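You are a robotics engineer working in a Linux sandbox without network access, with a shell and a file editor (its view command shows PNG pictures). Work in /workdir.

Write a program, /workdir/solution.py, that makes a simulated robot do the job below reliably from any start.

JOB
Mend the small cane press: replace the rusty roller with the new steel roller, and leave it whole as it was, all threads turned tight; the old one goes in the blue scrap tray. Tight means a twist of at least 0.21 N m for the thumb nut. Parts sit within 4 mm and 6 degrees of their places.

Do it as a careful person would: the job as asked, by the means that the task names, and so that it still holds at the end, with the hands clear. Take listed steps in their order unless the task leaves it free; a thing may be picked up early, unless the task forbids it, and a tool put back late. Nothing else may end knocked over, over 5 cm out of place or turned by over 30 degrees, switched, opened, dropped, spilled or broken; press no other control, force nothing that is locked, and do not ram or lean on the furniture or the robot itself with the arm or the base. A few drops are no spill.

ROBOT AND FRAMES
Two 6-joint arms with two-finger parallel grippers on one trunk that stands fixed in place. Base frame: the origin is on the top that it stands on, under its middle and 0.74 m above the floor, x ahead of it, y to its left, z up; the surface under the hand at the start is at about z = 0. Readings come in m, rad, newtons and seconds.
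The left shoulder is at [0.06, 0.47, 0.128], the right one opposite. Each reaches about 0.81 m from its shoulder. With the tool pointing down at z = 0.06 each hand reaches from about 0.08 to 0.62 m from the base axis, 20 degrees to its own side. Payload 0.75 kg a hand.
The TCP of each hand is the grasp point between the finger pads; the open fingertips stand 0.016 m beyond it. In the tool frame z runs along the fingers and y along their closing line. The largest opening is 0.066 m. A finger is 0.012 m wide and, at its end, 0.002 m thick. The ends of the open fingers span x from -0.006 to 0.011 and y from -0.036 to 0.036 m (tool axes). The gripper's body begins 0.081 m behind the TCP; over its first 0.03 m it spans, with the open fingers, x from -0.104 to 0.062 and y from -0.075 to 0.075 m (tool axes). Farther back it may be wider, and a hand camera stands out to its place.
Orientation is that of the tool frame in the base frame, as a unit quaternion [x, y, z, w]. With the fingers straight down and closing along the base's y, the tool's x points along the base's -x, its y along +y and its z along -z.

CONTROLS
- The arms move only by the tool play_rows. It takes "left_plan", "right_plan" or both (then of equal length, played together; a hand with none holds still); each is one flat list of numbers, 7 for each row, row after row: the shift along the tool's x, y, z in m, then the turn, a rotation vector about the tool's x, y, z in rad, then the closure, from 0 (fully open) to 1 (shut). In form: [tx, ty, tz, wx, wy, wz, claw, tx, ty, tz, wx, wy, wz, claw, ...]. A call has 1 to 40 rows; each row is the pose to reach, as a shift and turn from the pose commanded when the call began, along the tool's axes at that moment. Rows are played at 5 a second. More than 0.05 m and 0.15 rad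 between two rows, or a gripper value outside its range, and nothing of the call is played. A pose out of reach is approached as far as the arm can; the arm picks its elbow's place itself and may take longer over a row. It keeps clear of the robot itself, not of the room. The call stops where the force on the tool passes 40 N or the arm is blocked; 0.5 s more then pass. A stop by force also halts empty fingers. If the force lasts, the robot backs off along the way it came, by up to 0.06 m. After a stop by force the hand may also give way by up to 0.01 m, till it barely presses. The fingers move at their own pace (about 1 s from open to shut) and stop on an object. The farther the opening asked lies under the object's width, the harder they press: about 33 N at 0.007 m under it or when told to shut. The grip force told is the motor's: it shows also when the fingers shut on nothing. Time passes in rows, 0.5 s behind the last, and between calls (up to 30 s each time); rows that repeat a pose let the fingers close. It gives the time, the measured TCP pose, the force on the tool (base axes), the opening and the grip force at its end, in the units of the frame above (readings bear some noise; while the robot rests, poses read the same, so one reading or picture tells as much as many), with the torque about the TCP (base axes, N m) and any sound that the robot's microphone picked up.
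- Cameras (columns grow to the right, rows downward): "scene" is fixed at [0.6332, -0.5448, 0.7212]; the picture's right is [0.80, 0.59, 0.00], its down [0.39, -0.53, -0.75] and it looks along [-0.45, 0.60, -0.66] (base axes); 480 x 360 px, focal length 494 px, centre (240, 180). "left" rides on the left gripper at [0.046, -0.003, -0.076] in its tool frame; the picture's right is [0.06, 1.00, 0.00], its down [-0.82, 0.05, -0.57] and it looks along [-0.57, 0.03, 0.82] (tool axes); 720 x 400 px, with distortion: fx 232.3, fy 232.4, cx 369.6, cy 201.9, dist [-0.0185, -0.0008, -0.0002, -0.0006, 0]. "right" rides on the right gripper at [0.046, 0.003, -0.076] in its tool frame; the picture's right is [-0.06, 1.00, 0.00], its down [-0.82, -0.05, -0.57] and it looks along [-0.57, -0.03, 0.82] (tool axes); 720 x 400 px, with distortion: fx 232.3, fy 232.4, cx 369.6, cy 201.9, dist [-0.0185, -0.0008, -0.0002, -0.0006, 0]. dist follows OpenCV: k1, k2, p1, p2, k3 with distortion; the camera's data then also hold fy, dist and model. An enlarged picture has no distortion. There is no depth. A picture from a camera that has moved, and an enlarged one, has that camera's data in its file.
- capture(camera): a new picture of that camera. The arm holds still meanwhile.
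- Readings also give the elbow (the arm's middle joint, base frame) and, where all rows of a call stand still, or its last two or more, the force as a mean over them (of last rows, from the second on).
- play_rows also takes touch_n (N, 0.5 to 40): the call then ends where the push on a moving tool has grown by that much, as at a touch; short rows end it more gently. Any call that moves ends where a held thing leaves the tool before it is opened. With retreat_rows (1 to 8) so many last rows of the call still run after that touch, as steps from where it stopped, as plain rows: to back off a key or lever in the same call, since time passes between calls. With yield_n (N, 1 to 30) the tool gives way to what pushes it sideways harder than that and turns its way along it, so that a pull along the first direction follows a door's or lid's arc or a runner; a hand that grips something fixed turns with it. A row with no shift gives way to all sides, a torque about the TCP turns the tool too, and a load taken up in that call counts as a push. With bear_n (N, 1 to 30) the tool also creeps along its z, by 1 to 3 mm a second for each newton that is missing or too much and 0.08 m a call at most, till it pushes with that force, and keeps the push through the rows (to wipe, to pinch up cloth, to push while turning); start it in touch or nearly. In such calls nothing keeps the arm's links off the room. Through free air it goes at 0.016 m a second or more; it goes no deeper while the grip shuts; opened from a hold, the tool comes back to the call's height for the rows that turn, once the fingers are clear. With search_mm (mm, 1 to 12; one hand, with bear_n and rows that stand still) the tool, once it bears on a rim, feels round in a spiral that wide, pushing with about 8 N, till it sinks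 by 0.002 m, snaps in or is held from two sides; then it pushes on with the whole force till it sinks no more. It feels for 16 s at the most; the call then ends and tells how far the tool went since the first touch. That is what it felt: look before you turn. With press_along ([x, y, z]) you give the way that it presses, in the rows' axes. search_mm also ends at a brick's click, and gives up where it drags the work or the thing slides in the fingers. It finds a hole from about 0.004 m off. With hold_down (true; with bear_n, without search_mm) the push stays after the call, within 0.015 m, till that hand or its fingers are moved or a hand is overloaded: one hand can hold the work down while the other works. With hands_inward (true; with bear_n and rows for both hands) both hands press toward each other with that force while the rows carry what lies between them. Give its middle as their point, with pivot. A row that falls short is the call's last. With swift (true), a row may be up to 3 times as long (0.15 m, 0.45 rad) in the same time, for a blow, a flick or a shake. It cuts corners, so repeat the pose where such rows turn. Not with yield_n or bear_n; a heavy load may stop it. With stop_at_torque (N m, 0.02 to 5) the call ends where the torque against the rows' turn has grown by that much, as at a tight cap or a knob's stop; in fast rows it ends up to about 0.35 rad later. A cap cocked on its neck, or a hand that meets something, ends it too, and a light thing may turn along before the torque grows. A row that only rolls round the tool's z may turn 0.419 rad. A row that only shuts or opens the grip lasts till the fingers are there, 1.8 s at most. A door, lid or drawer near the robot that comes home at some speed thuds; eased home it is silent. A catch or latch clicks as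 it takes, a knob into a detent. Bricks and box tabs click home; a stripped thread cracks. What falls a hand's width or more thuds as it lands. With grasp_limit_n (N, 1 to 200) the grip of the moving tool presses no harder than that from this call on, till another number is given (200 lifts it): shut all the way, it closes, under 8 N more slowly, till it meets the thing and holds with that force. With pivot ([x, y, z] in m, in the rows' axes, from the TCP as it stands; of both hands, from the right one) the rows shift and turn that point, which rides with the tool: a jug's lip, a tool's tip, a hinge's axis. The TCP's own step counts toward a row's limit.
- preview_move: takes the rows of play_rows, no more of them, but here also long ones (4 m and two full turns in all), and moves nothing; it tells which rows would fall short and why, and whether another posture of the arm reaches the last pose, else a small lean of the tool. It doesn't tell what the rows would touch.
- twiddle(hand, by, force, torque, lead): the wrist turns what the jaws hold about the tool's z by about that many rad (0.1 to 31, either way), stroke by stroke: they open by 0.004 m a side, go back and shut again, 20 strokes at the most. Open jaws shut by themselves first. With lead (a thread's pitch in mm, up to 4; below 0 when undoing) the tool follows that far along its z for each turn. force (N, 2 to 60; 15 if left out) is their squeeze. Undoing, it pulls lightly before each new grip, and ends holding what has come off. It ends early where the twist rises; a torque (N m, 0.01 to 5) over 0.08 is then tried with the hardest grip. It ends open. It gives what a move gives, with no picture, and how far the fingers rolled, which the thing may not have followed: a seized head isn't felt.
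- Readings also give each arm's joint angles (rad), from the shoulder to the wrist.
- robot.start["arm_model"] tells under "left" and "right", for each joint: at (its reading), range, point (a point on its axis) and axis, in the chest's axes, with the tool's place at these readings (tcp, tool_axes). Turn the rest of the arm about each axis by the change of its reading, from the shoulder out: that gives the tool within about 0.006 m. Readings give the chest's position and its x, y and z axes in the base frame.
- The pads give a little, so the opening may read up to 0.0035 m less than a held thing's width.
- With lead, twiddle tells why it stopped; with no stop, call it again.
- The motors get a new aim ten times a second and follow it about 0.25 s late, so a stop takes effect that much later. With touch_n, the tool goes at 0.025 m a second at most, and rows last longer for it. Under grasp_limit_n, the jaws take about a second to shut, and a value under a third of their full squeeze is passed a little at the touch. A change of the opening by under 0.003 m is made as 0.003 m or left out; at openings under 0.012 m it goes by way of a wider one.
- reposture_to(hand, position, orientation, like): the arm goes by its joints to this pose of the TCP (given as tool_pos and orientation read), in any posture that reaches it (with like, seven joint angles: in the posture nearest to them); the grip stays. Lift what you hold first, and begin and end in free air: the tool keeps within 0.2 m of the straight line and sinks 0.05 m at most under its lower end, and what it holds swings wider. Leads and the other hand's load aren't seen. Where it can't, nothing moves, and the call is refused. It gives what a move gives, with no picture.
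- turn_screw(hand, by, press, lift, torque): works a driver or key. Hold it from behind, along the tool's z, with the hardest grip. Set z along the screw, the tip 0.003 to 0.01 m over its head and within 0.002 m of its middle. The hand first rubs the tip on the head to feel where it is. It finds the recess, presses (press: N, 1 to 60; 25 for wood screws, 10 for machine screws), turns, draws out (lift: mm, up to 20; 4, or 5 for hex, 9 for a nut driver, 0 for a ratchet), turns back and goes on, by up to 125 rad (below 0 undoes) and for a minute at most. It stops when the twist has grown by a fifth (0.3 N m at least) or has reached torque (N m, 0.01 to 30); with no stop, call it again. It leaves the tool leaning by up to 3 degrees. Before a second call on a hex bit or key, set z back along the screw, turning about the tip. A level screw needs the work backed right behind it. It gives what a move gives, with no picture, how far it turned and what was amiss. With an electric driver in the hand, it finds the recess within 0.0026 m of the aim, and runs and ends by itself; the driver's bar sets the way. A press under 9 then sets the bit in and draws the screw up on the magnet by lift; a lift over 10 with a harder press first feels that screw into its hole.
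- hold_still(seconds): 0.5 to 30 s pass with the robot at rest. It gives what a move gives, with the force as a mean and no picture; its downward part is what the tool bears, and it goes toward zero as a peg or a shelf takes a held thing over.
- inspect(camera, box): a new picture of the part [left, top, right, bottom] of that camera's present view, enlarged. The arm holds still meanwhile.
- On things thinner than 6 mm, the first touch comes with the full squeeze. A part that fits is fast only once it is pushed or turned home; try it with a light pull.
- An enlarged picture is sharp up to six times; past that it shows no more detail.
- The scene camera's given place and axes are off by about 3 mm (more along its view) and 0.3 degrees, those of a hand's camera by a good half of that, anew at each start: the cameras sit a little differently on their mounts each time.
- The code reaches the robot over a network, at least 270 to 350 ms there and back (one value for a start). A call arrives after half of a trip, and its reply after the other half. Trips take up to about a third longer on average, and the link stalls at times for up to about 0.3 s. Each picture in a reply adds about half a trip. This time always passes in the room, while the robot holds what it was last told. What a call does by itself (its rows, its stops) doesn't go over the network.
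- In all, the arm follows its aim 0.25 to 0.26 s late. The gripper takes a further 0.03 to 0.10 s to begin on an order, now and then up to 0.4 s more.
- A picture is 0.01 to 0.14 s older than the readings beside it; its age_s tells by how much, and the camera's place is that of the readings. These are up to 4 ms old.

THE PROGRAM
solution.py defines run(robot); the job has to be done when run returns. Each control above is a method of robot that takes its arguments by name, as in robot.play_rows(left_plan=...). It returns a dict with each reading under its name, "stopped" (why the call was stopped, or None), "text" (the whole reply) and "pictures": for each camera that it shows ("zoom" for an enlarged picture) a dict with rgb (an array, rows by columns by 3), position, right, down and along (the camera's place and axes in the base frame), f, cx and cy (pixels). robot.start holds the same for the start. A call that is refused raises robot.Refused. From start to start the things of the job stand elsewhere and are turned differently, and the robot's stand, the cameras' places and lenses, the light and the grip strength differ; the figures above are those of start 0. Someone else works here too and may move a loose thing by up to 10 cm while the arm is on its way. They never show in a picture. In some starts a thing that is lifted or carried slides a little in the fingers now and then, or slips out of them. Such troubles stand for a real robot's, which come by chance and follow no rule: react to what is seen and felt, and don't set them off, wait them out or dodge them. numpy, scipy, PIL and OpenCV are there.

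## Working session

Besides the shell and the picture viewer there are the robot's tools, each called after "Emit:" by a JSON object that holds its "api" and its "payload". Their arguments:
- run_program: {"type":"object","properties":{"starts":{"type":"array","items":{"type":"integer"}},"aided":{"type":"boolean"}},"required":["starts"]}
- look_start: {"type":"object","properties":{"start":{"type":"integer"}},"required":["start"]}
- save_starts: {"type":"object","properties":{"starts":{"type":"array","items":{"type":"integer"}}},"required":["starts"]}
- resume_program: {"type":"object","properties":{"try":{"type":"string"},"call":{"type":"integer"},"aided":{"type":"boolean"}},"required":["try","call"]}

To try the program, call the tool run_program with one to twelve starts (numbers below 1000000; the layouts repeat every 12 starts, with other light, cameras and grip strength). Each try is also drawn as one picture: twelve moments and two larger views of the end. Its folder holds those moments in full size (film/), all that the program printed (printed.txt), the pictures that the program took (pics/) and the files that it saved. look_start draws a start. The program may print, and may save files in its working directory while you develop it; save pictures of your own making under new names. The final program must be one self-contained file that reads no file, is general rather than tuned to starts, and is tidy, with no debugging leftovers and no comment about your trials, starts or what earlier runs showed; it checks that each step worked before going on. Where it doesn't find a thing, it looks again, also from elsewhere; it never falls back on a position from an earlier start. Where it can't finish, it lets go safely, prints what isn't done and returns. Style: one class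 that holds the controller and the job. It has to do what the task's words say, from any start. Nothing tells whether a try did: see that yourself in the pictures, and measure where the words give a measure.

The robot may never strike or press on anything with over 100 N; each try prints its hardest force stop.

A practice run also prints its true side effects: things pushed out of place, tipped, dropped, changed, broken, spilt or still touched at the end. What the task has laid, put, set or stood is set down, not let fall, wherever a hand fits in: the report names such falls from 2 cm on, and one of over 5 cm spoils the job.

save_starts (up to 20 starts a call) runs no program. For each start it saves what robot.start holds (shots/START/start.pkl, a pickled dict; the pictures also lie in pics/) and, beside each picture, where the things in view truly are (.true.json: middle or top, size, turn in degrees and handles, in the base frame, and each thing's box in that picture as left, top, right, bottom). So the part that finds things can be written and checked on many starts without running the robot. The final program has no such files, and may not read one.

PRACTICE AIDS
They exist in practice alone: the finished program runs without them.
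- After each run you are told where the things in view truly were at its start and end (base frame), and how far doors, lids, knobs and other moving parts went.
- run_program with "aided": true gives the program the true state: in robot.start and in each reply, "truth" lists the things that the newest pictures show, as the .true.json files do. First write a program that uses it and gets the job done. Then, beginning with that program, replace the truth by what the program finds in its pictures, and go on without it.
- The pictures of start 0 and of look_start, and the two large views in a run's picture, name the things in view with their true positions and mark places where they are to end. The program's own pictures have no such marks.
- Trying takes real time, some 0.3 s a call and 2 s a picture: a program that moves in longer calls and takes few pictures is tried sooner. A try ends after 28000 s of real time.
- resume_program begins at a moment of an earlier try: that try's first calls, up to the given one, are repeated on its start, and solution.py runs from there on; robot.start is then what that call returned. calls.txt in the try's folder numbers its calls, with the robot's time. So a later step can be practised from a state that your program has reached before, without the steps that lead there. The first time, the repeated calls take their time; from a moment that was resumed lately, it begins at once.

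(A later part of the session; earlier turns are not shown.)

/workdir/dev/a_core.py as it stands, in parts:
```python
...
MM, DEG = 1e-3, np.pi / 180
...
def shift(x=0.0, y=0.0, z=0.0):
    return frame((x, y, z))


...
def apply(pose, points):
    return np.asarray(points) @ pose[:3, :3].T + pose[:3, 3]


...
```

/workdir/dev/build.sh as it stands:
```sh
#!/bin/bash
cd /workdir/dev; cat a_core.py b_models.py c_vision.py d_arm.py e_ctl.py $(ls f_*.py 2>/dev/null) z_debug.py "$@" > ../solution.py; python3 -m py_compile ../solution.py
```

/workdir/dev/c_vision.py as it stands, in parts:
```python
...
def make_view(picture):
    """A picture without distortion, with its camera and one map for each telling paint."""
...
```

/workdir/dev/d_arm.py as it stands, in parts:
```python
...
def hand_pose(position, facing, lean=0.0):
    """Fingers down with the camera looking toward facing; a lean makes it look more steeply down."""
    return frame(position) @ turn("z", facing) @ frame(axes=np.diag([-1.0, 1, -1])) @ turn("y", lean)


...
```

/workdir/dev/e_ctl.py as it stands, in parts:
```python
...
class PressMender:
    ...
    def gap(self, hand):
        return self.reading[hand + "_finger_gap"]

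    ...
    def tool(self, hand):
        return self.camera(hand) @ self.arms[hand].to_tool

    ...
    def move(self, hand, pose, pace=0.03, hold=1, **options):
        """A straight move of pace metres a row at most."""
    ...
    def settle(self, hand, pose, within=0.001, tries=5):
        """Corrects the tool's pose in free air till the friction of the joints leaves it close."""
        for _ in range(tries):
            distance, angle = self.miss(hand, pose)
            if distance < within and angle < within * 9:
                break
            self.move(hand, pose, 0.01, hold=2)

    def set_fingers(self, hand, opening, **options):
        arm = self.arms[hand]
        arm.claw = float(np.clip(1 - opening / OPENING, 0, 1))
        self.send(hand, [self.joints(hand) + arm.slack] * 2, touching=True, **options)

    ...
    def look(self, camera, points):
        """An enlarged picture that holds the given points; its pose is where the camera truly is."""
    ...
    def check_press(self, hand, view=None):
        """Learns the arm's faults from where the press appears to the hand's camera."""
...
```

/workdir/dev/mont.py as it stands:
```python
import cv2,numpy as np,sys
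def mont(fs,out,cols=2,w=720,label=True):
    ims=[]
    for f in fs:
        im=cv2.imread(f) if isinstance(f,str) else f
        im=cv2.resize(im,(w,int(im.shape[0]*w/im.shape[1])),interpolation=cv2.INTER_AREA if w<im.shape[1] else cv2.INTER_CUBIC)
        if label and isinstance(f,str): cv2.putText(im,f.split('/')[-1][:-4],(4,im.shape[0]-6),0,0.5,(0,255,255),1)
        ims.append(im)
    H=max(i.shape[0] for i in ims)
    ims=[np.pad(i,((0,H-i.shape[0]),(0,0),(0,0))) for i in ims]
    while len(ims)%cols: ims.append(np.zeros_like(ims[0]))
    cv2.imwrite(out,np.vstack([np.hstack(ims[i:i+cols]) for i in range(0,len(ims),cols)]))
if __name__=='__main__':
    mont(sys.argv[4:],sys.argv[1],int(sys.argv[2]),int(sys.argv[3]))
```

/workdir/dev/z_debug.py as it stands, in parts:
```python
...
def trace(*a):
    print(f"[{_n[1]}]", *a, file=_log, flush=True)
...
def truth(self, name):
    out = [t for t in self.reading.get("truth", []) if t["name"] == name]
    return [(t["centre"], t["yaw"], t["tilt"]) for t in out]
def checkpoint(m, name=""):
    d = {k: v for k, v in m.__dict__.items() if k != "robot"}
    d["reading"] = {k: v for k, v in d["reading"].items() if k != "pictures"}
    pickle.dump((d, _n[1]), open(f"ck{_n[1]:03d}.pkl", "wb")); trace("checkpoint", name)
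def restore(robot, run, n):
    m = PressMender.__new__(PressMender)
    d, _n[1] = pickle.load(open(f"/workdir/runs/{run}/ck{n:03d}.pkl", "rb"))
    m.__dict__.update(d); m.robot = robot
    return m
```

```bash
cd /workdir; cut -c1-230 runs/009_start9/trace.txt | sed -n 14,200p; ls runs/009_start9/*.pkl | grep ck
```

```text
[14] press right fit 0.82 len 1476 surprise at tool [ 0.1  0.1 -0. ] [-0. -0.  0.]
[15] roll right -0.43 -> 2.84 gap 46.1 0.1 at [ 24.16 -57.21 209.02] [-4.3, -7.9, -3.8] [0.04, 0.01, 0.02]  
[16] press right fit 0.88 len 1581 surprise at tool [ 0.2 -0.3  0.2] [ 0.1 -0.  -0.1]
[17] play right 2 miss [0.2 1.  0.5] [-0.2 -0.1  0.1] q [-1.  2. -1. -3. -0.  2.] F [5.0, 11.5, 4.4] 
[18] play right 3 miss [0.9 1.  0.3] [0.  0.4 0.2] q [-3. -0.  1.  2. -7.  1.] F [-0.2, 1.7, 5.1] 
[18] checkpoint 
[19] roll right 2.84 -> -2.84 gap 29.3 33.4 at [ 25.4  -57.76 174.59] [2.7, 6.0, 10.8] [-0.36, 0.11, -0.01]  
[20] play right 1 miss [-1.2 -0.3  6.2] [ 0.  -0.3 -0.7] q [  0.   3.  17.   2. -14. -13.] F [-2.2, 1.7, -30.4] 
[21] rise 1.7724444748563606 [([0.244, -0.108, 0.163], 61.0, 0), ([0.196, 0.008, 0.162], 90.0, 0)]
[22] play right 1 miss [-1.3 -0.2 -1.7] [ 0.1  0.1 -0.8] q [  1.  -6.   2.   1.   2. -14.] F [5.1, 15.4, 1.9] 
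[23] roll right -2.85 -> 2.84 gap 46.1 0.1 at [ 24.88 -59.29 177.06] [1.7, 4.6, -1.3] [-0.01, -0.06, 0.02]  
[24] roll right 2.84 -> -2.82 gap 29.0 33.0 at [ 23.91 -58.86 178.61] [-0.2, 2.5, -0.1] [0.25, 0.08, -0.03]  
[25] play right 1 miss [-0.3  0.   7.5] [-0.4 -0.5 -0.7] q [  2.   9.  13.  -4. -11.  -9.] F [-3.4, -4.7, -28.6] 
[26] rise 0.5262977866689333 [([0.244, -0.108, 0.164], 31.0, 0), ([0.196, 0.008, 0.162], 90.0, 0)]
[27] play right 1 miss [-0.3  0.1 -0.6] [-0.2 -0.6 -0.8] q [  0.   6. -11.  -1.  16. -13.] F [3.7, 12.4, 2.5] 
[28] roll right -2.84 -> 2.84 gap 46.1 0.1 at [ 25.01 -60.18 179.79] [5.4, 10.1, 1.2] [-0.17, 0.03, 0.02]  
[29] play right 1 miss [-0.6  0.3 -0.1] [ 0.1 -0.   0.8] q [-2. -1.  1.  1.  1. 11.] F [-2.6, -10.5, -3.0] 
[30] roll right 2.85 -> -2.83 gap 29.3 33.4 at [ 24.49 -58.57 178.41] [-3.3, -3.2, 7.7] [-0.07, -0.24, -0.03]  
[31] play right 1 miss [-0.5 -0.3  6.6] [-0.1 -0.5 -0.6] q [  1.   7.  12.   0.  -9. -10.] F [-4.0, -3.5, -31.7] 
[32] rise 1.4464330590552577 [([0.244, -0.108, 0.165], 0.0, 0), ([0.196, 0.008, 0.162], 90.0, 0)]
[33] play right 1 miss [-0.6 -0.2 -1.4] [-0.  -0.2 -0.6] q [  1.   0.  -5.   1.   9. -10.] F [2.7, 11.5, -2.5] 
[34] roll right -2.84 -> 2.83 gap 46.1 0.0 at [ 23.77 -59.49 179.49] [2.0, 6.4, -2.9] [0.09, -0.12, 0.03]  
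[35] roll right 2.83 -> -2.82 gap 29.3 33.7 at [ 23.7  -59.47 180.82] [5.5, 11.6, 2.1] [-0.12, 0.12, -0.04]  
[36] play right 1 miss [-0.7 -0.3  6.8] [-0.  -0.8 -0.4] q [-0.  9. 10.  3. -6. -8.] F [-3.8, -3.2, -30.1] 
[37] rise 1.2402797062921467 [([0.244, -0.108, 0.167], -30.0, 0), ([0.196, 0.008, 0.162], 90.0, 0)]
[38] play right 1 miss [-0.8 -0.2 -1.1] [ 0.  -0.1 -0.4] q [ 0. -2. -1.  1.  4. -7.] F [4.8, 11.1, 3.9] 
[39] roll right -2.83 -> 2.84 gap 46.1 0.1 at [ 23.37 -60.69 181.97] [1.6, 3.6, -2.3] [0.19, -0.03, -0.04]  
[40] play right 1 miss [-1.8 -0.9 -2.3] [-0.  -0.1  0.4] q [ 1. -6.  1. -1.  7.  8.] F [0.5, 1.2, 4.9] 
[41] play right 1 miss [-0.6 -0.2  0.5] [ 0.1 -0.2  0.4] q [0. 0. 1. 0. 2. 7.] F [-0.1, 2.0, 5.3] 
[42] roll right 2.85 -> -2.83 gap 29.5 33.1 at [ 24.09 -58.97 178.41] [-1.0, -1.7, 12.0] [0.09, -0.21, -0.05]  
[43] play right 1 miss [-0.4 -0.   6.6] [ 0.2 -0.7 -0.8] q [ -3.   8.  11.   6.  -9. -17.] F [-4.7, -3.4, -25.5] 
[44] rise 1.3637605920925888 [([0.244, -0.108, 0.168], -61.0, 0), ([0.196, 0.008, 0.162], 90.0, 0)]
[45] play right 1 miss [-0.5  0.1 -1.3] [ 0.2 -0.1 -0.9] q [ -2.  -1.  -3.   4.   6. -17.] F [3.9, 9.6, 6.6] 
[46] roll right -2.85 -> 2.84 gap 46.3 0.0 at [ 24.47 -59.29 178.8 ] [2.6, 3.7, -0.5] [0.04, 0.0, 0.03]  
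[47] roll right 2.84 -> -2.82 gap 29.5 32.6 at [ 23.7  -59.27 180.02] [0.6, 3.4, -0.6] [0.27, -0.18, -0.02]  
[48] play right 1 miss [-0.5 -0.2  7. ] [-0.2 -0.6 -0.4] q [ 1.  8. 12. -1. -9. -6.] F [-3.6, -5.2, -28.7] 
[49] rise 1.0347030048103723 [([0.244, -0.108, 0.169], -92.0, 0), ([0.196, 0.008, 0.162], 90.0, 0)]
[50] play right 1 miss [-0.7 -0.  -1. ] [-0.   0.  -0.4] q [ 1. -3.  0. -0.  2. -7.] F [4.6, 12.4, 7.2] 
[51] roll right -2.83 -> 2.83 gap 46.3 0.1 at [ 24.69 -60.29 181.71] [1.9, 3.1, 0.2] [-0.23, 0.07, 0.0]  
[52] roll right 2.83 -> -2.82 gap 29.5 33.1 at [ 23.61 -59.56 182.44] [4.0, 8.6, 6.6] [-0.05, 0.08, -0.04]  
[53] play right 1 miss [-0.7  0.4  1.2] [ 0.  -0.3 -0.6] q [ -2.   2.   2.   2.   2. -13.] F [-0.6, 0.1, -6.6] 
[54] rise 6.764371332958374 [([0.244, -0.109, 0.176], -125.0, 1), ([0.196, 0.008, 0.162], 90.0, 0)]
[55] play right 4 miss [-0.6  0.9  3.9] [-0.1 -0.4 -0.1] q [-2.  2. 10.  1. -5. -4.] F [-0.5, 0.8, -6.9] 
[57] [([0.244, -0.11, 0.203], -125.0, 1), ([0.196, 0.008, 0.162], 90.0, 0)] 0.0295 [ 242.86 -111.21  215.65]
[58] roll right -2.84 -> -0.02 gap 29.5 32.9 at [ 23.83 -62.13 219.29] [-0.1, 0.2, -4.5] [0.21, -0.2, 0.0]  
[59] play right 4 miss [ 4.5 -1.8 -0.4] [-0.3  0.1  1. ] q [-11.  -4.   4.   3.   5.   7.] F [-9.3, -9.0, -5.8] 
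[60] play right 6 miss [-2.1 -1.8  1.3] [-0.2 -0.1  0.1] q [ -2.  11. -12.   5.   3.  -2.] F [-1.4, -1.4, 3.1] 
[61] play right 6 miss [-2.   2.9 -2.9] [ 0.  -0.2 -0.3] q [ 7. -8.  1.  2.  3.  2.] F [1.8, 1.7, 10.0] 
[63] play right 3 miss [-0.5  4.5  2.7] [-0.5  0.3 -0.1] q [8. 1. 8. 3. 0. 5.] F [-0.4, 0.0, -6.0] 
[64] [([0.338, -0.15, 0.012], 99.0, 0), ([0.196, 0.008, 0.162], 90.0, 0)]
[65] play right 5 miss [ 0.8 -0.5 -0.1] [-0.1 -0.1  0.1] q [-3. -1.  2.  2. -1. -2.] F [-0.7, 0.6, -5.6] 
[66] play right 8 miss [-0.7  1.  -5.5] [-0.1 -1.3 -0.3] q [  1. -10.  -9.   4.  -3.  -4.] F [6.8, 6.6, 4.0] 
[66] checkpoint 
[67] play left 9 miss [-1.1 -1.1 -0.8] [-1.3  0.7  0.1] q [ 14.   8. -15. -26.  12.   6.] F [-5.5, 16.0, -10.0] 
[68] press left fit 0.83 len 1310 surprise at tool [-1.9 -0.1  0.5] [-1.   0.5 -0.5]
[69] play left 7 miss [3.  1.9 0.8] [-0.   0.  -0.1] q [-7.  2. -1. -1. -1. -5.] F [-9.4, 17.0, -10.3] 
[70] press left fit 0.83 len 1512 surprise at tool [-0.8  1.3 -0. ] [-0.3 -0.1  0. ]
[71] play left 13 miss [-1.1 -1.6  1.2] [-0.6 -0.   0.1] q [  7.   9. -10. -10.   4.   4.] F [5.9, -18.3, 7.9] 
[72] press left fit 0.79 len 1275 surprise at tool [0.5 0.3 0.2] [-0.  -0.  -0.1]
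[73] play left 7 miss [ 1.9 -0.5 -1.4] [-0.3 -0.3 -0.2] q [  1. -11.  11.  -3.  -6.   4.] F [5.2, -13.1, 3.9] 
[74] press left fit 0.76 len 1519 surprise at tool [ 0.5  0.4 -0.8] [ 0.   0.  -0.1]
[75] play left 3 miss [ 0.3  2.1 -0.3] [0.1 0.2 0.2] q [-4.  5. -8.  0.  7. -8.] F [-4.6, 16.9, -8.5] 
[76] press left fit 0.78 len 1416 surprise at tool [-0.1  0.4  0.3] [ 0.  -0.1 -0.1]
[77] roll left 0.31 -> 2.83 gap 46.1 0.0 at [-24.05  54.87 209.1 ] [-1.9, 6.8, -1.6] [-0.18, -0.09, 0.05]  
[78] press left fit 0.87 len 1334 surprise at tool [-0.5 -0.3  0.4] [0.1 0.2 0. ]
[79] play left 2 miss [0.3 1.6 3.2] [0.3 0.2 0.4] q [  5.   1.   8.  -6. -11.  -3.] F [5.3, -17.7, 5.4] 
[80] play left 1 miss [-1.3  1.4  0.2] [ 0.2 -0.   0.4] q [ 5. -2.  4. -3. -1. -3.] F [2.6, -11.9, 1.4] 
[81] play left 3 miss [-0.4  2.1 -4.1] [0.2 0.2 0.5] q [  6.  -1. -12.  -4.  10.  -2.] F [4.3, -16.0, 5.1] 
[82] play left 1 miss [-0.5  1.1  0. ] [0.2 0.2 0.5] q [ 4. -3.  5. -4. -5. -4.] F [4.8, -15.1, 4.9] 
[82] checkpoint 
[83] roll left 2.85 -> -2.84 gap 29.8 33.0 at [-24.88  58.04 175.87] [5.0, -15.8, 8.5] [0.34, 0.0, -0.08]  
[84] play left 1 miss [-0.1 -0.1  7.9] [-0.1 -0.2 -0.7] q [ -0.   3.  21.   0. -20.  11.] F [-1.6, 7.4, -19.7] 
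[85] rise 0.09101428300767322 [([0.338, -0.15, 0.012], 99.0, 0), ([0.196, 0.008, 0.163], 56.0, 0)]
[86] play left 1 miss [-0.1 -0.  -0.1] [ 0.1  0.2 -0.8] q [ 0. -4.  6. -0. -7. 14.] F [7.6, -17.1, 7.8] 
[87] roll left -2.85 -> 2.84 gap 45.6 0.1 at [-25.7   58.7  174.58] [2.6, -6.6, 0.1] [-0.07, 0.01, 0.03]  
[88] roll left 2.84 -> -2.82 gap 29.3 32.6 at [-24.86  58.94 175.8 ] [0.5, -2.0, 1.0] [-0.17, -0.37, -0.04]  
[89] play left 1 miss [-0.1  0.1  7.9] [-0.2  0.  -0.8] q [ -1.   0.  26.   3. -26.  13.] F [-3.5, 11.1, -20.9] 
[90] rise 0.0937027602288254 [([0.338, -0.15, 0.012], 99.0, 0), ([0.196, 0.008, 0.164], 19.0, 0)]
[91] play left 1 miss [ 0.   0.1 -0.1] [-0.1  0.6 -0.8] q [ -2.  -7.  12.   4. -13.  12.] F [2.3, -9.0, 1.7] 
[92] roll left -2.83 -> 2.83 gap 46.3 0.0 at [-24.47  59.78 175.73] [2.7, -4.5, 0.6] [0.11, 0.05, 0.0]  
[93] play left 1 miss [-1.3  0.9  3.7] [ 0.3 -0.2  1.1] q [  4.   1.  11.  -4.  -6. -15.] F [-5.3, 15.9, -6.2] 
[94] play left 1 miss [-0.9  1.5  0.3] [ 0.1 -0.1  0.7] q [ 4.  1. -0. -2.  2. -8.] F [-5.0, 15.4, -6.5] 
[95] roll left 2.85 -> -2.84 gap 29.0 32.8 at [-25.13  58.23 177.73] [-4.9, 17.6, -0.4] [-0.4, -0.01, -0.04]  
[96] play left 1 miss [ 0.1 -0.2  7.9] [-0.2 -0.8 -0.5] q [ 0. 12.  8. -1. -5.  9.] F [-5.2, 19.3, -10.6] 
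[97] rise 0.07269816273383634 [([0.338, -0.15, 0.012], 99.0, 0), ([0.196, 0.008, 0.165], -16.0, 0)]
[98] play left 1 miss [-0.  -0.2 -0.1] [-0.1 -0.4 -0.5] q [ -0.   6. -10.  -1.  11.   9.] F [4.1, -14.9, 7.0] 
[99] roll left -2.85 -> 2.84 gap 46.1 0.0 at [-25.75  58.38 177.73] [1.0, -5.3, -0.7] [0.11, 0.1, -0.01]  
[100] roll left 2.84 -> -2.82 gap 29.3 33.0 at [-25.12  58.31 179.15] [1.7, -4.0, 0.0] [0.21, -0.35, -0.04]  
[101] play left 1 miss [-0.  -0.1  7.9] [-0.1 -0.4 -0.7] q [  0.   5.  18.  -1. -16.  11.] F [-4.7, 14.7, -22.4] 
[102] rise 0.08701938568866918 [([0.338, -0.15, 0.012], 99.0, 0), ([0.196, 0.008, 0.167], -50.0, 0)]
[103] play left 1 miss [0. 0. 0.] [-0.1 -0.1 -0.6] q [-0.  1. -2.  1.  2. 11.] F [5.1, -15.5, 5.2] 
[104] roll left -2.84 -> 2.83 gap 46.1 0.0 at [-25.55  57.75 179.05] [3.3, -10.5, 0.0] [-0.04, 0.1, -0.01]  
[105] roll left 2.83 -> -2.82 gap 29.8 33.4 at [-24.91  58.39 180.16] [3.1, -9.9, 0.1] [0.04, -0.28, -0.02]  
[106] play left 1 miss [-0.1  0.   7.9] [ 0.  -0.2 -0.6] q [  1.   1.  24.  -1. -23.  12.] F [-3.6, 11.7, -26.8] 
[107] rise 0.09605279826171986 [([0.338, -0.15, 0.012], 99.0, 0), ([0.196, 0.008, 0.168], -85.0, 0)]
[108] play left 1 miss [ 0.   0.  -0.1] [ 0.  -0.2 -0.6] q [ 0.  2. -4. -1.  4. 12.] F [6.1, -17.1, 3.0] 
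[109] roll left -2.83 -> 2.83 gap 45.6 0.0 at [-25.65  58.01 181.26] [-0.1, -1.6, -2.9] [-0.11, 0.02, 0.03]  
[110] roll left 2.83 -> -2.83 gap 29.8 33.1 at [-24.81  59.06 182.48] [3.8, -9.5, 3.1] [0.22, -0.15, -0.05]  
[111] play left 1 miss [-0.1  0.1  7.8] [-0.1 -0.4 -0.2] q [  0.   5.  18.  -1. -16.   3.] F [-4.4, 15.1, -27.9] 
[112] rise 0.18626421116502145 [([0.338, -0.15, 0.012], 99.0, 0), ([0.196, 0.008, 0.169], -119.0, 0)]
[113] play left 1 miss [ 0.   0.1 -0.1] [ 0.1  0.1 -0.2] q [ 1. -2.  2. -1. -2.  3.] F [5.5, -16.0, 5.9] 
[114] roll left -2.83 -> 2.84 gap 45.8 0.1 at [-25.24  58.29 182.19] [2.2, -6.9, -0.8] [-0.09, 0.04, 0.04]  
[115] play left 1 miss [-1.2  1.5 -1.2] [-0.   0.3  0.6] q [ 4. -7.  8. -2. -6. -6.] F [-4.5, 16.4, -6.8] 
[116] roll left 2.85 -> -2.83 gap 29.8 32.9 at [-25.05  58.16 183.34] [-2.5, 10.2, -0.3] [-0.16, -0.16, -0.02]  
[117] play left 1 miss [-0.  -0.   1.3] [-0.2 -0.2 -0.5] q [-1.  4. -2.  3.  3.  8.] F [-4.8, 16.2, -7.3] 
[118] rise 6.67079434312956 [([0.338, -0.15, 0.012], 99.0, 0), ([0.196, 0.007, 0.176], -153.0, 0)]
[119] play left 4 miss [ 0.1  0.1 -0.3] [-0.   0.  -0.2] q [ 0.  0. -2.  0.  1.  4.] F [-5.9, 17.7, -9.3] 
[121] [([0.338, -0.15, 0.012], 99.0, 0), ([0.196, 0.007, 0.207], -153.0, 0)] 0.0298 [195.76   7.89 220.14]
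[122] roll left -2.84 -> -0.02 gap 29.8 33.2 at [-23.92  56.25 219.65] [-1.3, 5.3, -1.9] [-0.01, 0.01, 0.03]  
[123] play left 6 miss [-5.4 -1.6  2.8] [ 0.2 -0.2  1.4] q [  7.  17. -20.   5.   2. -16.] F [-12.7, 18.1, -9.9] 
[124] play left 6 miss [-0.7  0.4 -1.8] [ 0.1 -0.   0.1] q [-1.  2. -9.  2.  9. -4.] F [2.9, -4.7, 4.1] 
[125] play left 6 miss [ 0.8 -0.6 -2.9] [-0.1 -0.3 -0.1] q [ -0. -10.   9.   1.  -3.   1.] F [3.9, -2.7, 10.5] 
[127] play left 3 miss [ 0.4 -1.5  4.3] [0.4 0.6 0.1] q [2. 7. 2. 0. 2. 0.] F [-0.9, 2.9, -7.6] 
[128] [([0.338, -0.15, 0.012], 99.0, 0), ([0.34, 0.05, 0.012], 27.0, 0)]
[129] play left 5 miss [ 1.7 -2.1 -2. ] [ 0.  -0.4  0. ] q [  0. -19.  26.   4. -12.   0.] F [-11.2, 17.0, -10.5] 
[130] play left 9 miss [-0.1 -1.8 -5.9] [ 0.4 -1.9  0.2] q [ -3. -19.  -2.  13. -11.  -5.] F [7.3, -6.1, 5.2] 
[130] checkpoint 
runs/009_start9/ck018.pkl
runs/009_start9/ck066.pkl
runs/009_start9/ck082.pkl
runs/009_start9/ck130.pkl
```

```bash
cd /workdir; ls runs/009_start9/pics/*.png | tail -32 | tr '\n' ' '; cd runs/009_start9/pics; python3 /workdir/dev/mont.py /tmp/m.png 2 720 $(ls *zoom.png | sed -n '16,18p;32,34p')
```

```text
runs/009_start9/pics/007_zoom.png runs/009_start9/pics/010_zoom.png runs/009_start9/pics/012_zoom.png runs/009_start9/pics/015_zoom.png runs/009_start9/pics/018_zoom.png runs/009_start9/pics/020_zoom.png runs/009_start9/pics/027_zoom.png runs/009_start9/pics/034_zoom.png runs/009_start9/pics/042_zoom.png runs/009_start9/pics/049_zoom.png runs/009_start9/pics/058_zoom.png runs/009_start9/pics/065_zoom.png runs/009_start9/pics/072_zoom.png runs/009_start9/pics/074_zoom.png runs/009_start9/pics/075_zoom.png runs/009_start9/pics/084_zoom.png runs/009_start9/pics/089_zoom.png runs/009_start9/pics/091_zoom.png runs/009_start9/pics/094_zoom.png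 runs/009_start9/pics/096_zoom.png runs/009_start9/pics/098_zoom.png runs/009_start9/pics/101_zoom.png runs/009_start9/pics/109_zoom.png runs/009_start9/pics/115_zoom.png runs/009_start9/pics/123_zoom.png runs/009_start9/pics/129_zoom.png runs/009_start9/pics/135_zoom.png runs/009_start9/pics/141_zoom.png runs/009_start9/pics/148_zoom.png runs/009_start9/pics/150_zoom.png runs/009_start9/pics/151_zoom.png runs/009_start9/pics/159_zoom.png 
```

View /tmp/m.png

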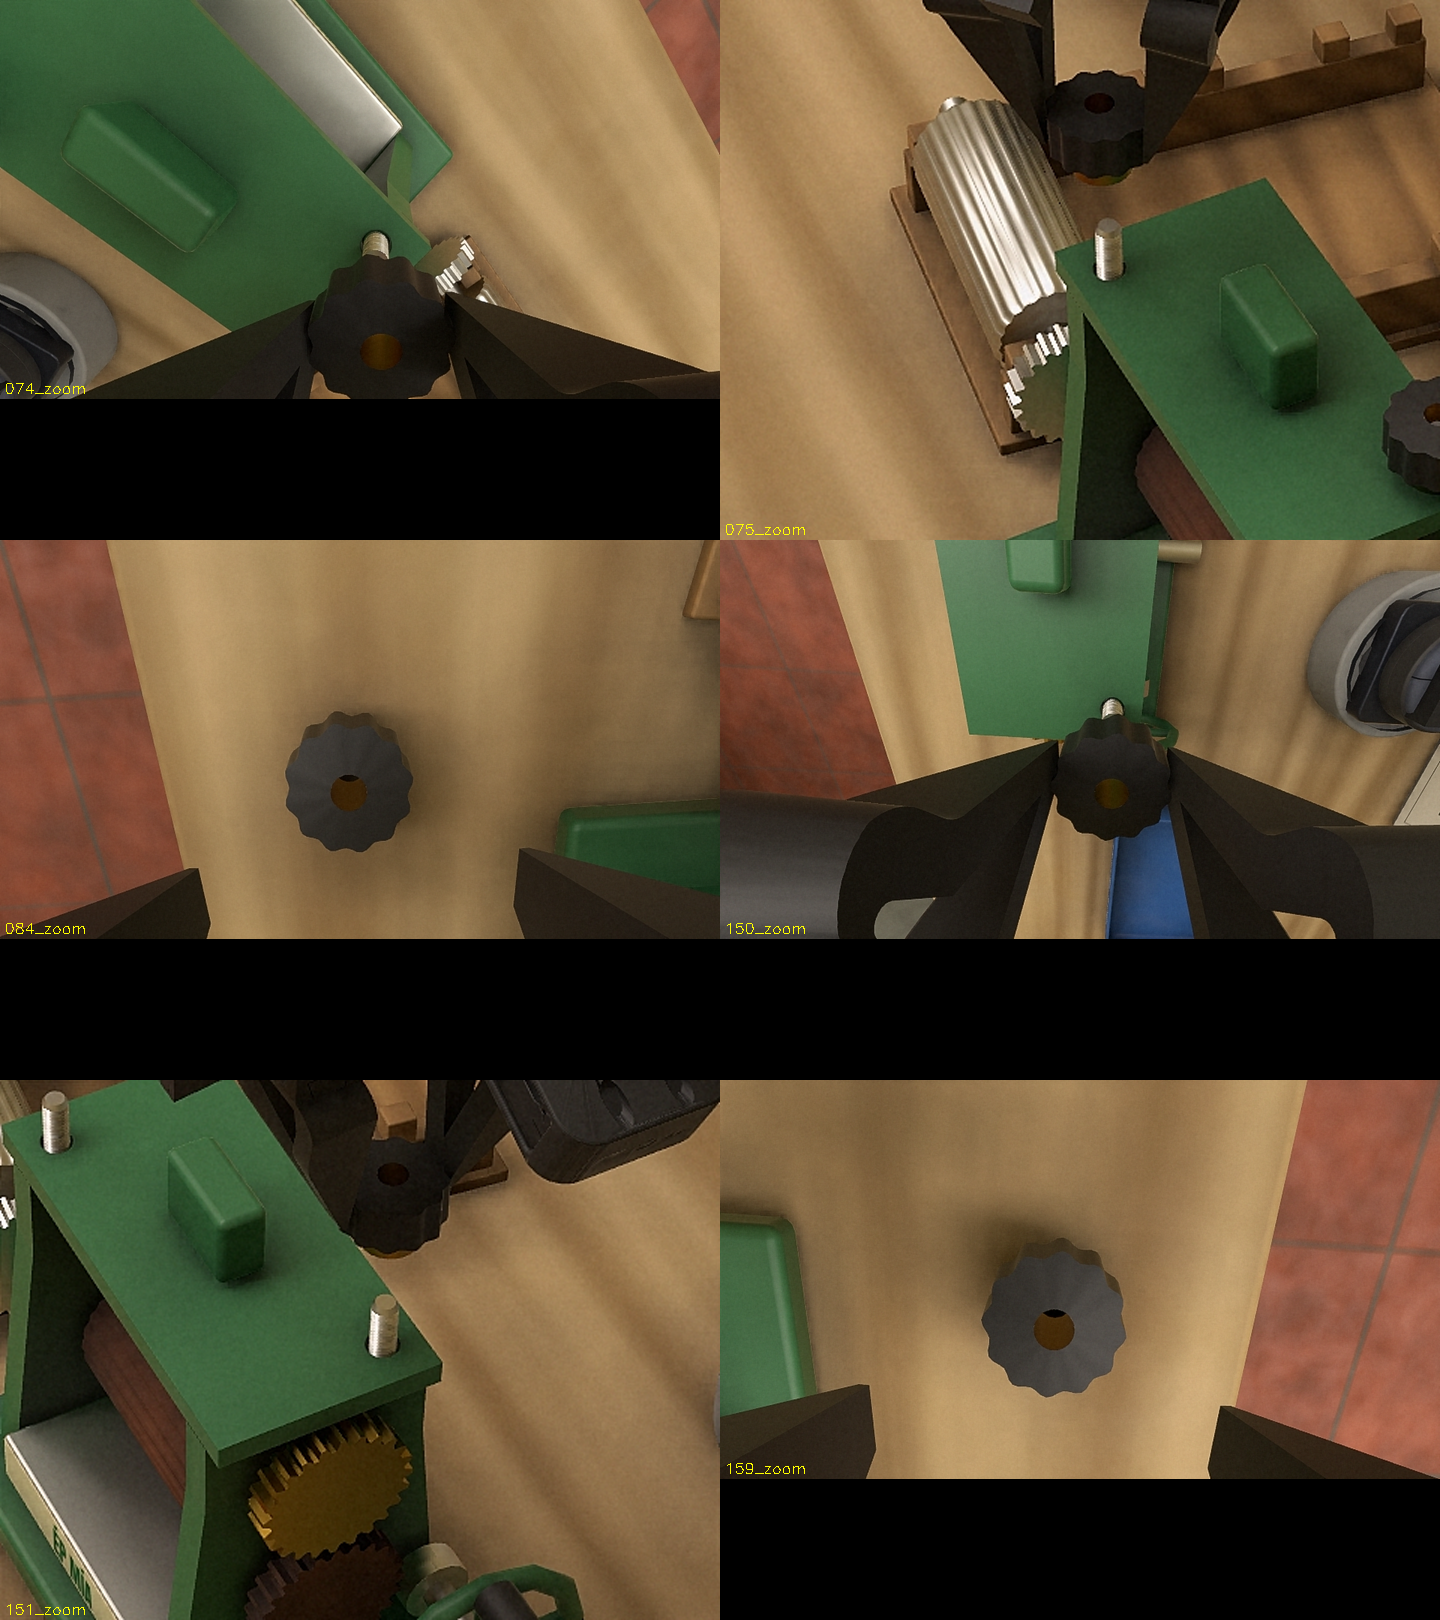

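```bash
cd /workdir/dev; cat > x_exp.py <<'E'
def run(robot):
    m = restore(robot, "009_start9", 130); P = m.press
    at = lambda x, y, z: apply(P, np.array([x, y, z]) * MM)
    home = {h: hand_pose((0.28, 0.3 * s, 0.27), -s * 45 * DEG) for h, s in (("left", 1), ("right", -1))}
    log = {}
    def keep(name, view): log[name] = (view.rgb, view.pose, view.f, view.centre, m.tool("right"), m.gap("right"))
    scene = make_view(m.start["pictures"]["scene"]).pose
    G = hand_pose(at(110, -80, 200), 90 * DEG)
    a = np.arctan2(*(G[:3, 3] - scene[:3, 3])[1::-1])
    for k, f in enumerate((a + 90 * DEG, a + 180 * DEG, a + 270 * DEG)):
        f = (f + np.pi) % (2 * np.pi) - np.pi
        try: m.move("right", hand_pose(G[:3, 3], f))
        except RuntimeError as e: trace(e); continue
        keep(f"hand{k}", m.look("scene", apply(m.tool("right"), np.array([(x, y, z) for x in (-100, 80) for y in (-70, 70) for z in (15, -130)]) * MM)))
    h = "right"
    m.move(h, hand_pose(at(0, -60, 240), 90 * DEG)); m.check_press(h); m.set_fingers(h, 0.036)
    G = hand_pose(at(0, 3, 170), 90 * DEG)
    m.move(h, shift(z=0.04) @ G); m.check_press(h); m.settle(h, shift(z=0.025) @ G, 0.0015); m.move(h, G, 0.008); m.settle(h, G, 0.0012)
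    m.set_fingers(h, 0); trace("gap", m.gap(h))
    G = m.tool(h); checkpoint(m)
    m.move(h, shift(z=0.06) @ G, 0.006); trace("gap", m.gap(h))
    keep("bridge_hand", m.look(h, [at(0, 0, 200) + d for d in (-0.1, 0.1)]))
    keep("bridge_scene", m.look("scene", [at(x, y, z) for x in (-40, 40) for y in (-75, 75) for z in (110, 230)])); trace(truth(m, "press bridge"))
    m.fitted.discard("bridge")
    Q = hand_pose(at(125, 3, 230), 90 * DEG); m.move(h, Q); m.check_press(h)
    m.move(h, shift(z=-0.17) @ Q); m.move(h, shift(z=-0.188) @ Q, 0.004)
    m.set_fingers(h, 0.036); m.move(h, shift(z=-0.12) @ Q); keep("parked", m.look(h, [at(125 + d, d, 0) for d in (-80, 80)])); trace(truth(m, "press bridge"))
    m.move(h, Q)
    for k, (p, f) in enumerate((((0, -40, 225), 90), ((0, 40, 215), 90), ((70, -20, 215), 160), ((0, -30, 215), -80))):
        m.move(h, hand_pose(at(*p), f * DEG)); m.check_press(h)
        keep(f"slot{k}", m.look(h, [at(x, y, z) for x in (-36, 36) for y in ((52, 64) if f > 0 else (-52, -64)) for z in (100, 170)]))
    m.move(h, hand_pose(at(0, -30, 215), 0)); m.move(h, hand_pose(at(0, -30, 225), 90 * DEG))
    checkpoint(m)
    pickle.dump(log, open("log.pkl", "wb"))
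    for k, v in log.items(): cv2.imwrite(f"k_{k}.png", v[0][..., ::-1])
E
./build.sh x_exp.py
```

```text
(no output)
```

Emit:
{"api": "resume_program", "payload": {"try": "009_start9", "call": 130, "aided": true}}

```text
start 9: the program crashed; ended at 334 s after 43 calls; force stops 0; side effects: none; picture: runs/010_start9/film.png
truly, at the start (base frame, m): new steel roller middle [0.222, -0.238, 0.036], turned 83.0 degrees; dark top roller middle [0.22, -0.047, 0.116], turned 90.0 degrees; press bridge middle [0.22, -0.05, 0.15], turned 90.0 degrees; thumb nut middle [0.244, -0.108, 0.162], turned 90.0 degrees; thumb nut middle [0.196, 0.008, 0.162], turned 90.0 degrees; rusty roller middle [0.22, -0.047, 0.066], turned 90.0 degrees; roller rest middle [0.144, -0.234, 0.021], turned 83.0 degrees; blue scrap tray middle [0.122, 0.238, 0.018], turned 89.0 degrees
truly, at the end (base frame, m): new steel roller middle [0.222, -0.238, 0.036], turned 83.0 degrees; dark top roller middle [0.22, -0.047, 0.116], turned 90.0 degrees; press bridge middle [0.344, -0.048, 0.026], turned 90.0 degrees; thumb nut middle [0.338, -0.15, 0.012], turned 99.0 degrees; thumb nut middle [0.34, 0.05, 0.012], turned 27.0 degrees; rusty roller middle [0.22, -0.047, 0.066], turned 90.0 degrees; blue scrap tray inside top [0.122, 0.238, 0.004], turned 89.0 degrees; roller rest middle [0.144, -0.234, 0.021], turned 83.0 degrees; blue scrap tray middle [0.122, 0.238, 0.018], turned 89.0 degrees
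Traceback (most recent call last):
  File "solution.py", line 689, in run
    m.move(h, hand_pose(at(*p), f * DEG)); m.check_press(h)
    ~~~~~~^^^^^^^^^^^^^^^^^^^^^^^^^^^^^^^
  File "solution.py", line 535, in move
    reply = self.play(hand, [between(start, pose, share) for share in shares], hold, **options)
  File "solution.py", line 501, in play
    raise RuntimeError(f"the {hand} hand cannot reach {pose[:3, 3].round(3)}")
RuntimeError: the right hand cannot reach [ 0.24 -0.08  0.21]
```

```bash
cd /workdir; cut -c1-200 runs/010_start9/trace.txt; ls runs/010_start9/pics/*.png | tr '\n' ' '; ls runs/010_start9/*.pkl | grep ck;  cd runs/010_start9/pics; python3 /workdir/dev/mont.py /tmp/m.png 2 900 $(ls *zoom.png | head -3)
```

```text
[131] play right 10 miss [ 0.9  2.7 11.1] [ 1.1  0.9 -0.3] q [ 1. 26. -1.  7. -2. -4.] F [-7.9, -10.5, -4.6] 
[133] play right 15 miss [-0.1  1.2  0.5] [-0.2  0.2  0.4] q [ 2.  2. -2.  2.  4.  8.] F [8.6, 11.9, 3.4] 
[135] play right 15 miss [-0.1  0.  -0.4] [-0.2 -0.2 -0.2] q [-1.  4. -7.  2.  9. -4.] F [5.8, 7.0, 1.3] 
[137] play right 12 miss [ 0.1 -0.   0.1] [ 0.2  0.1 -0.1] q [ 2. -1.  1. -4. -1. -1.] F [5.8, 12.4, 3.3] 
[138] press right fit 0.86 len 1233 surprise at tool [-0.1 -0.  -0.3] [-0.1  0.   0. ]
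[140] play right 3 miss [-0.   1.2  0. ] [0.1 0.2 0.3] q [ 4.  0. -0. -4.  2.  9.] F [-4.2, -13.1, -5.2] 
[141] press right fit 0.87 len 739 surprise at tool [-0.  -0.2 -0.2] [ 0.1 -0.   0. ]
[142] play right 2 miss [-0.4 -1.5 -1.5] [ 0.1  0.3 -0.1] q [ -1.   6. -15.  -3.  12.  -3.] F [4.7, 14.5, 4.9] 
[143] play right 1 miss [-0.9 -1.6 -0.3] [ 0.2 -0.1 -0.1] q [-2.  3. -5. -2. -1. -3.] F [5.7, 12.9, 5.6] 
[144] play right 1 miss [ 0.1 -0.8  3.5] [ 0.1  0.3 -0.1] q [-1.  4.  6. -3. -6. -1.] F [6.3, 14.2, 3.4] 
[145] play right 1 miss [ 1.  -0.5  2.4] [-0.   0.3 -0.1] q [-1.  1.  6. -2. -1. -3.] F [0.4, -2.7, -5.6] 
[146] play right 1 miss [ 0.6 -0.4  1.8] [ 0.1  0.3 -0.2] q [-0.  1.  4. -3. -1. -4.] F [0.4, -0.9, -6.3] 
[147] play right 3 miss [-1.3 -1.3  2.3] [ 0.2  0.2 -0.1] q [-0.  8. -5. -4. -1. -2.] F [0.3, 0.7, 3.7] 
[148] play right 1 miss [-0.3 -1.   3.6] [ 0.1  0.6 -0.1] q [ 0. 10. -4. -5.  3. -2.] F [4.0, 12.5, 0.6] 
[149] play right 1 miss [ 0.9 -0.5  3.4] [-0.   0.7 -0.1] q [-0.  7.  1. -4.  3. -2.] F [5.8, 15.8, 4.1] 
[150] play right 1 miss [ 1.1 -0.4  3.2] [-0.   0.7 -0.1] q [ 0.  6.  2. -4.  3. -2.] F [3.8, 11.0, 0.4] 
[151] play right 1 miss [ 1.2 -0.2  2.2] [ 0.2  0.5 -0.1] q [ 1.  2.  4. -6.  1.  1.] F [2.0, 3.7, -2.7] 
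[152] play right 1 miss [ 1.  -0.2  1.5] [ 0.1  0.3 -0.1] q [ 0.  0.  5. -3. -1. -2.] F [0.6, 4.4, -2.9] 
[153] gap 0.0156
[153] checkpoint 
[154] play right 10 miss [1.6 0.8 1.4] [-0.1  0.4  0. ] q [ 1. -2.  8. -1.  1.  1.] F [-5.0, -14.4, -9.4] 
[154] gap 0.0156
[156] [([0.219, -0.052, 0.209], 90.0, 0)]
[157] play right 5 miss [ 0.6 -1.9  2.3] [-0.2  0.  -0.1] q [-5.  2.  4.  3. -4. -5.] F [-12.9, -18.1, -13.3] 
[158] press not found (np.float64(0.4479690438092556), np.float64(1425.6000000000004))
[159] play right 6 miss [-2.6 -0.9 -2. ] [-0.1 -0.3  0. ] q [ -0.   5. -16.   4.   7.  -1.] F [1.6, 2.7, 2.4] 
[160] play right 6 miss [-0.1  1.3 -2.9] [-0.1 -0.1  0.1] q [ 1. -7.  2.  2.  4.  2.] F [1.9, 3.2, 10.4] 
[162] play right 3 miss [3.  2.  6.4] [-0.3  0.3  0. ] q [ -0.  -5.  30.   1. -18.  -0.] F [-1.2, -1.1, -6.3] 
[163] [([0.344, -0.048, 0.026], 90.0, 0)]
[164] play right 5 miss [-0.   0.2 -4.9] [ 0.4 -0.4  0. ] q [  1.  -1. -16.  -2.   8.   1.] F [-11.4, -17.8, -10.2] 
[165] play right 5 miss [-3.6 -0.3 -1.9] [0.1 0.1 0.2] q [  4.  13. -24.  -3.  12.   7.] F [6.4, 13.1, 5.1] 
[166] press right fit 0.76 len 1750 surprise at tool [0.1 0.1 0.5] [ 0.  -0.1  0. ]
[168] play right 3 miss [ 2.9 -0.5  1.8] [ 0.1 -0.2  0.1] q [ -2. -17.  34.  -1. -20.  -1.] F [-4.9, -16.5, -7.0] 
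[169] press right fit 0.64 len 1527 surprise at tool [ 0.7  0.6 -1. ] [ 0.2  0.1 -0.1]
[171] play right 12 miss [ 0.  -1.3 -0.9] [-0.1 -0.   0.2] q [  1.   7. -14.  -0.   9.   3.] F [8.5, 15.4, 6.3] 
[172] press right fit 0.74 len 1644 surprise at tool [-0.1  0.3  0.5] [ 0.1  0.  -0. ]
runs/010_start9/pics/165_zoom.png runs/010_start9/pics/167_zoom.png runs/010_start9/pics/169_zoom.png runs/010_start9/pics/172_zoom.png runs/010_start9/pics/175_zoom.png runs/010_start9/pics/190_zoom.png runs/010_start9/pics/191_zoom.png runs/010_start9/pics/193_zoom.png runs/010_start9/pics/199_zoom.png runs/010_start9/pics/202_zoom.png runs/010_start9/pics/203_zoom.png runs/010_start9/pics/205_zoom.png runs/010_start9/pics/206_zoom.png runs/010_start9/pics/209_zoom.png runs/010_start9/pics/210_zoom.png runs/010_start9/ck153.pkl
```

View /tmp/m.png

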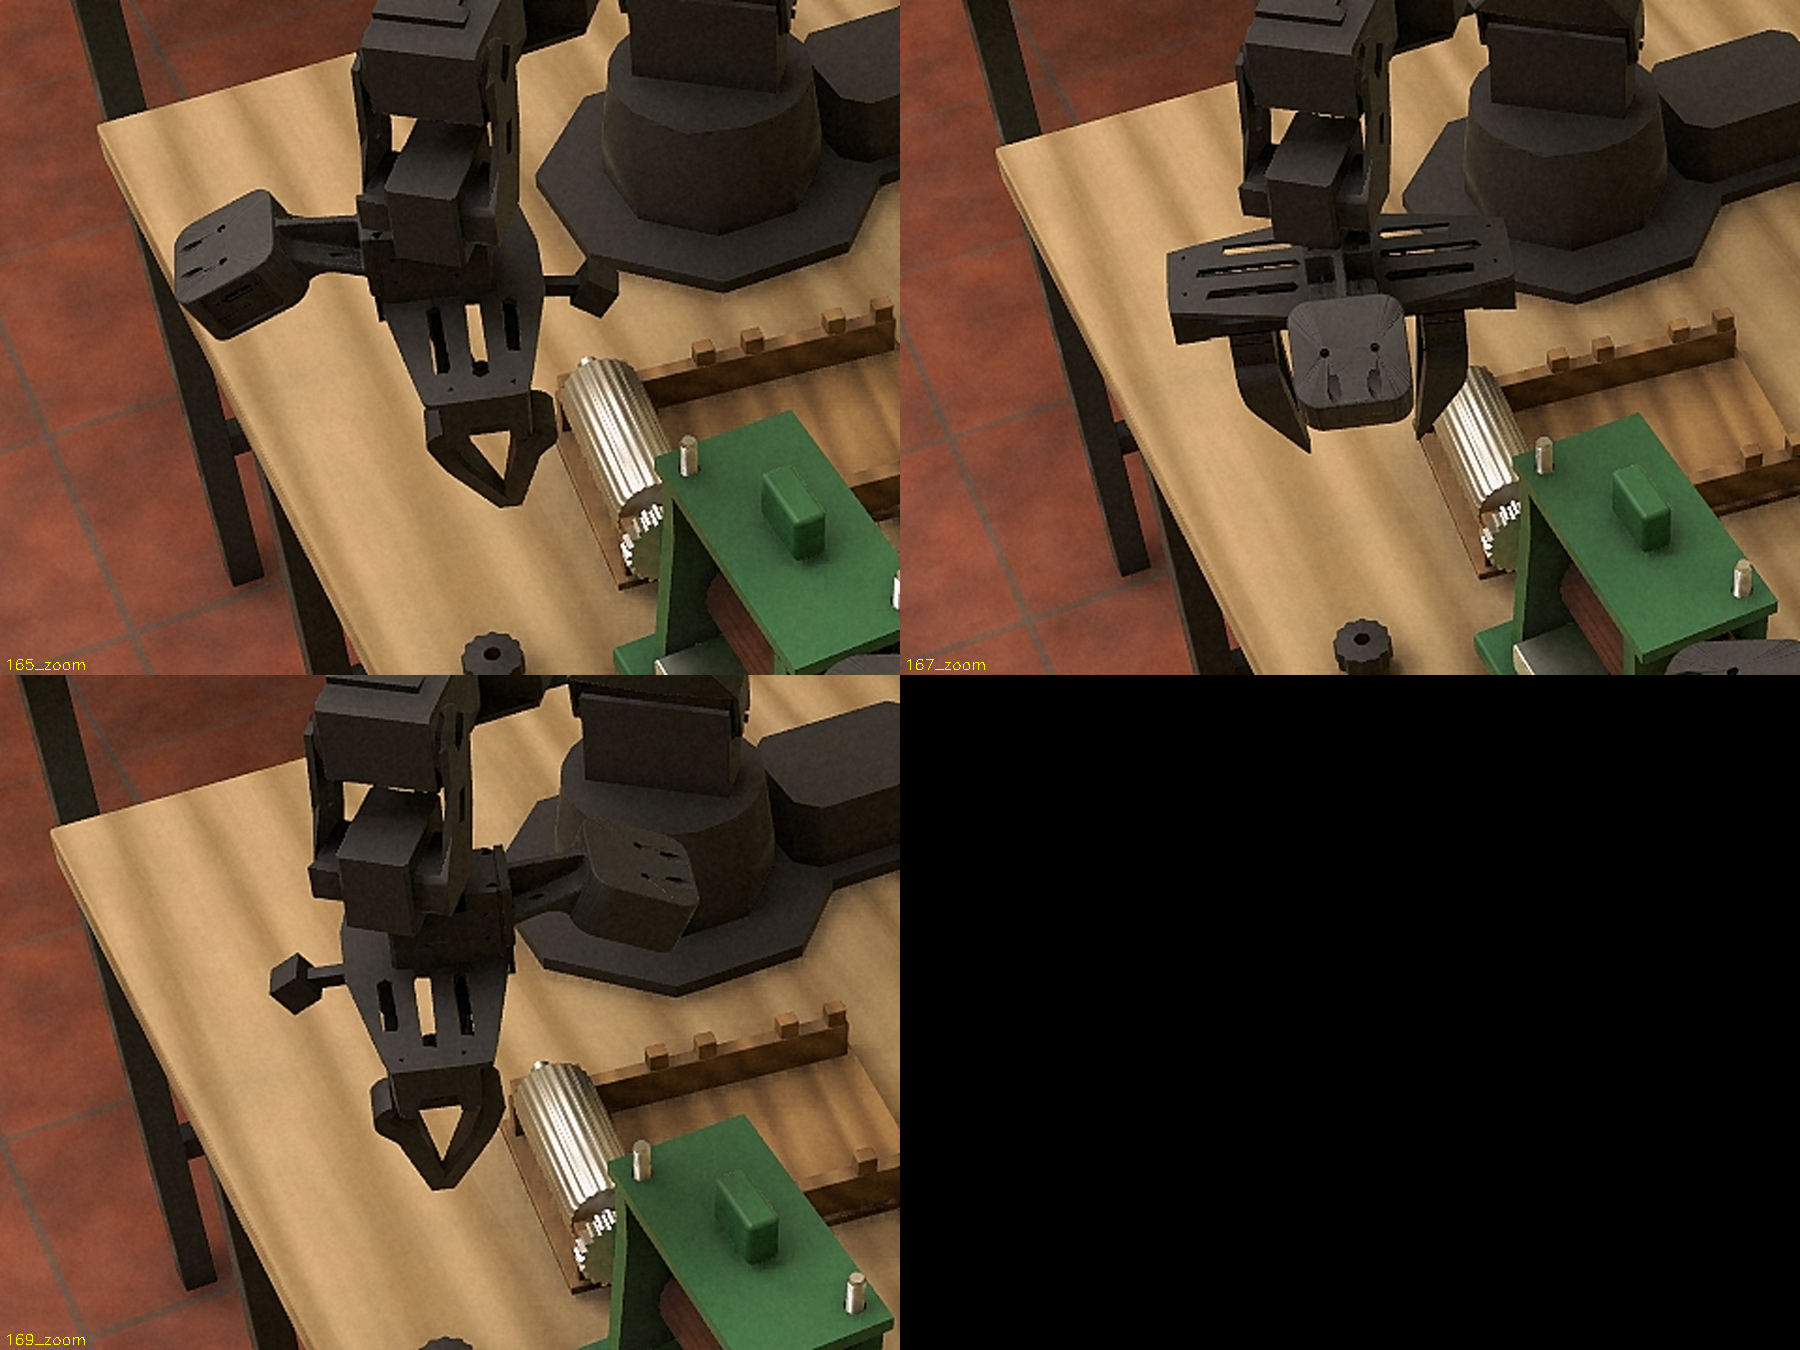

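```bash
cd /workdir; cd runs/010_start9/pics; python3 /workdir/dev/mont.py /tmp/m.png 2 800 190_zoom.png 191_zoom.png 193_zoom.png 199_zoom.png 203_zoom.png 206_zoom.png 210_zoom.png 209_zoom.png
```

```text
(no output)
```

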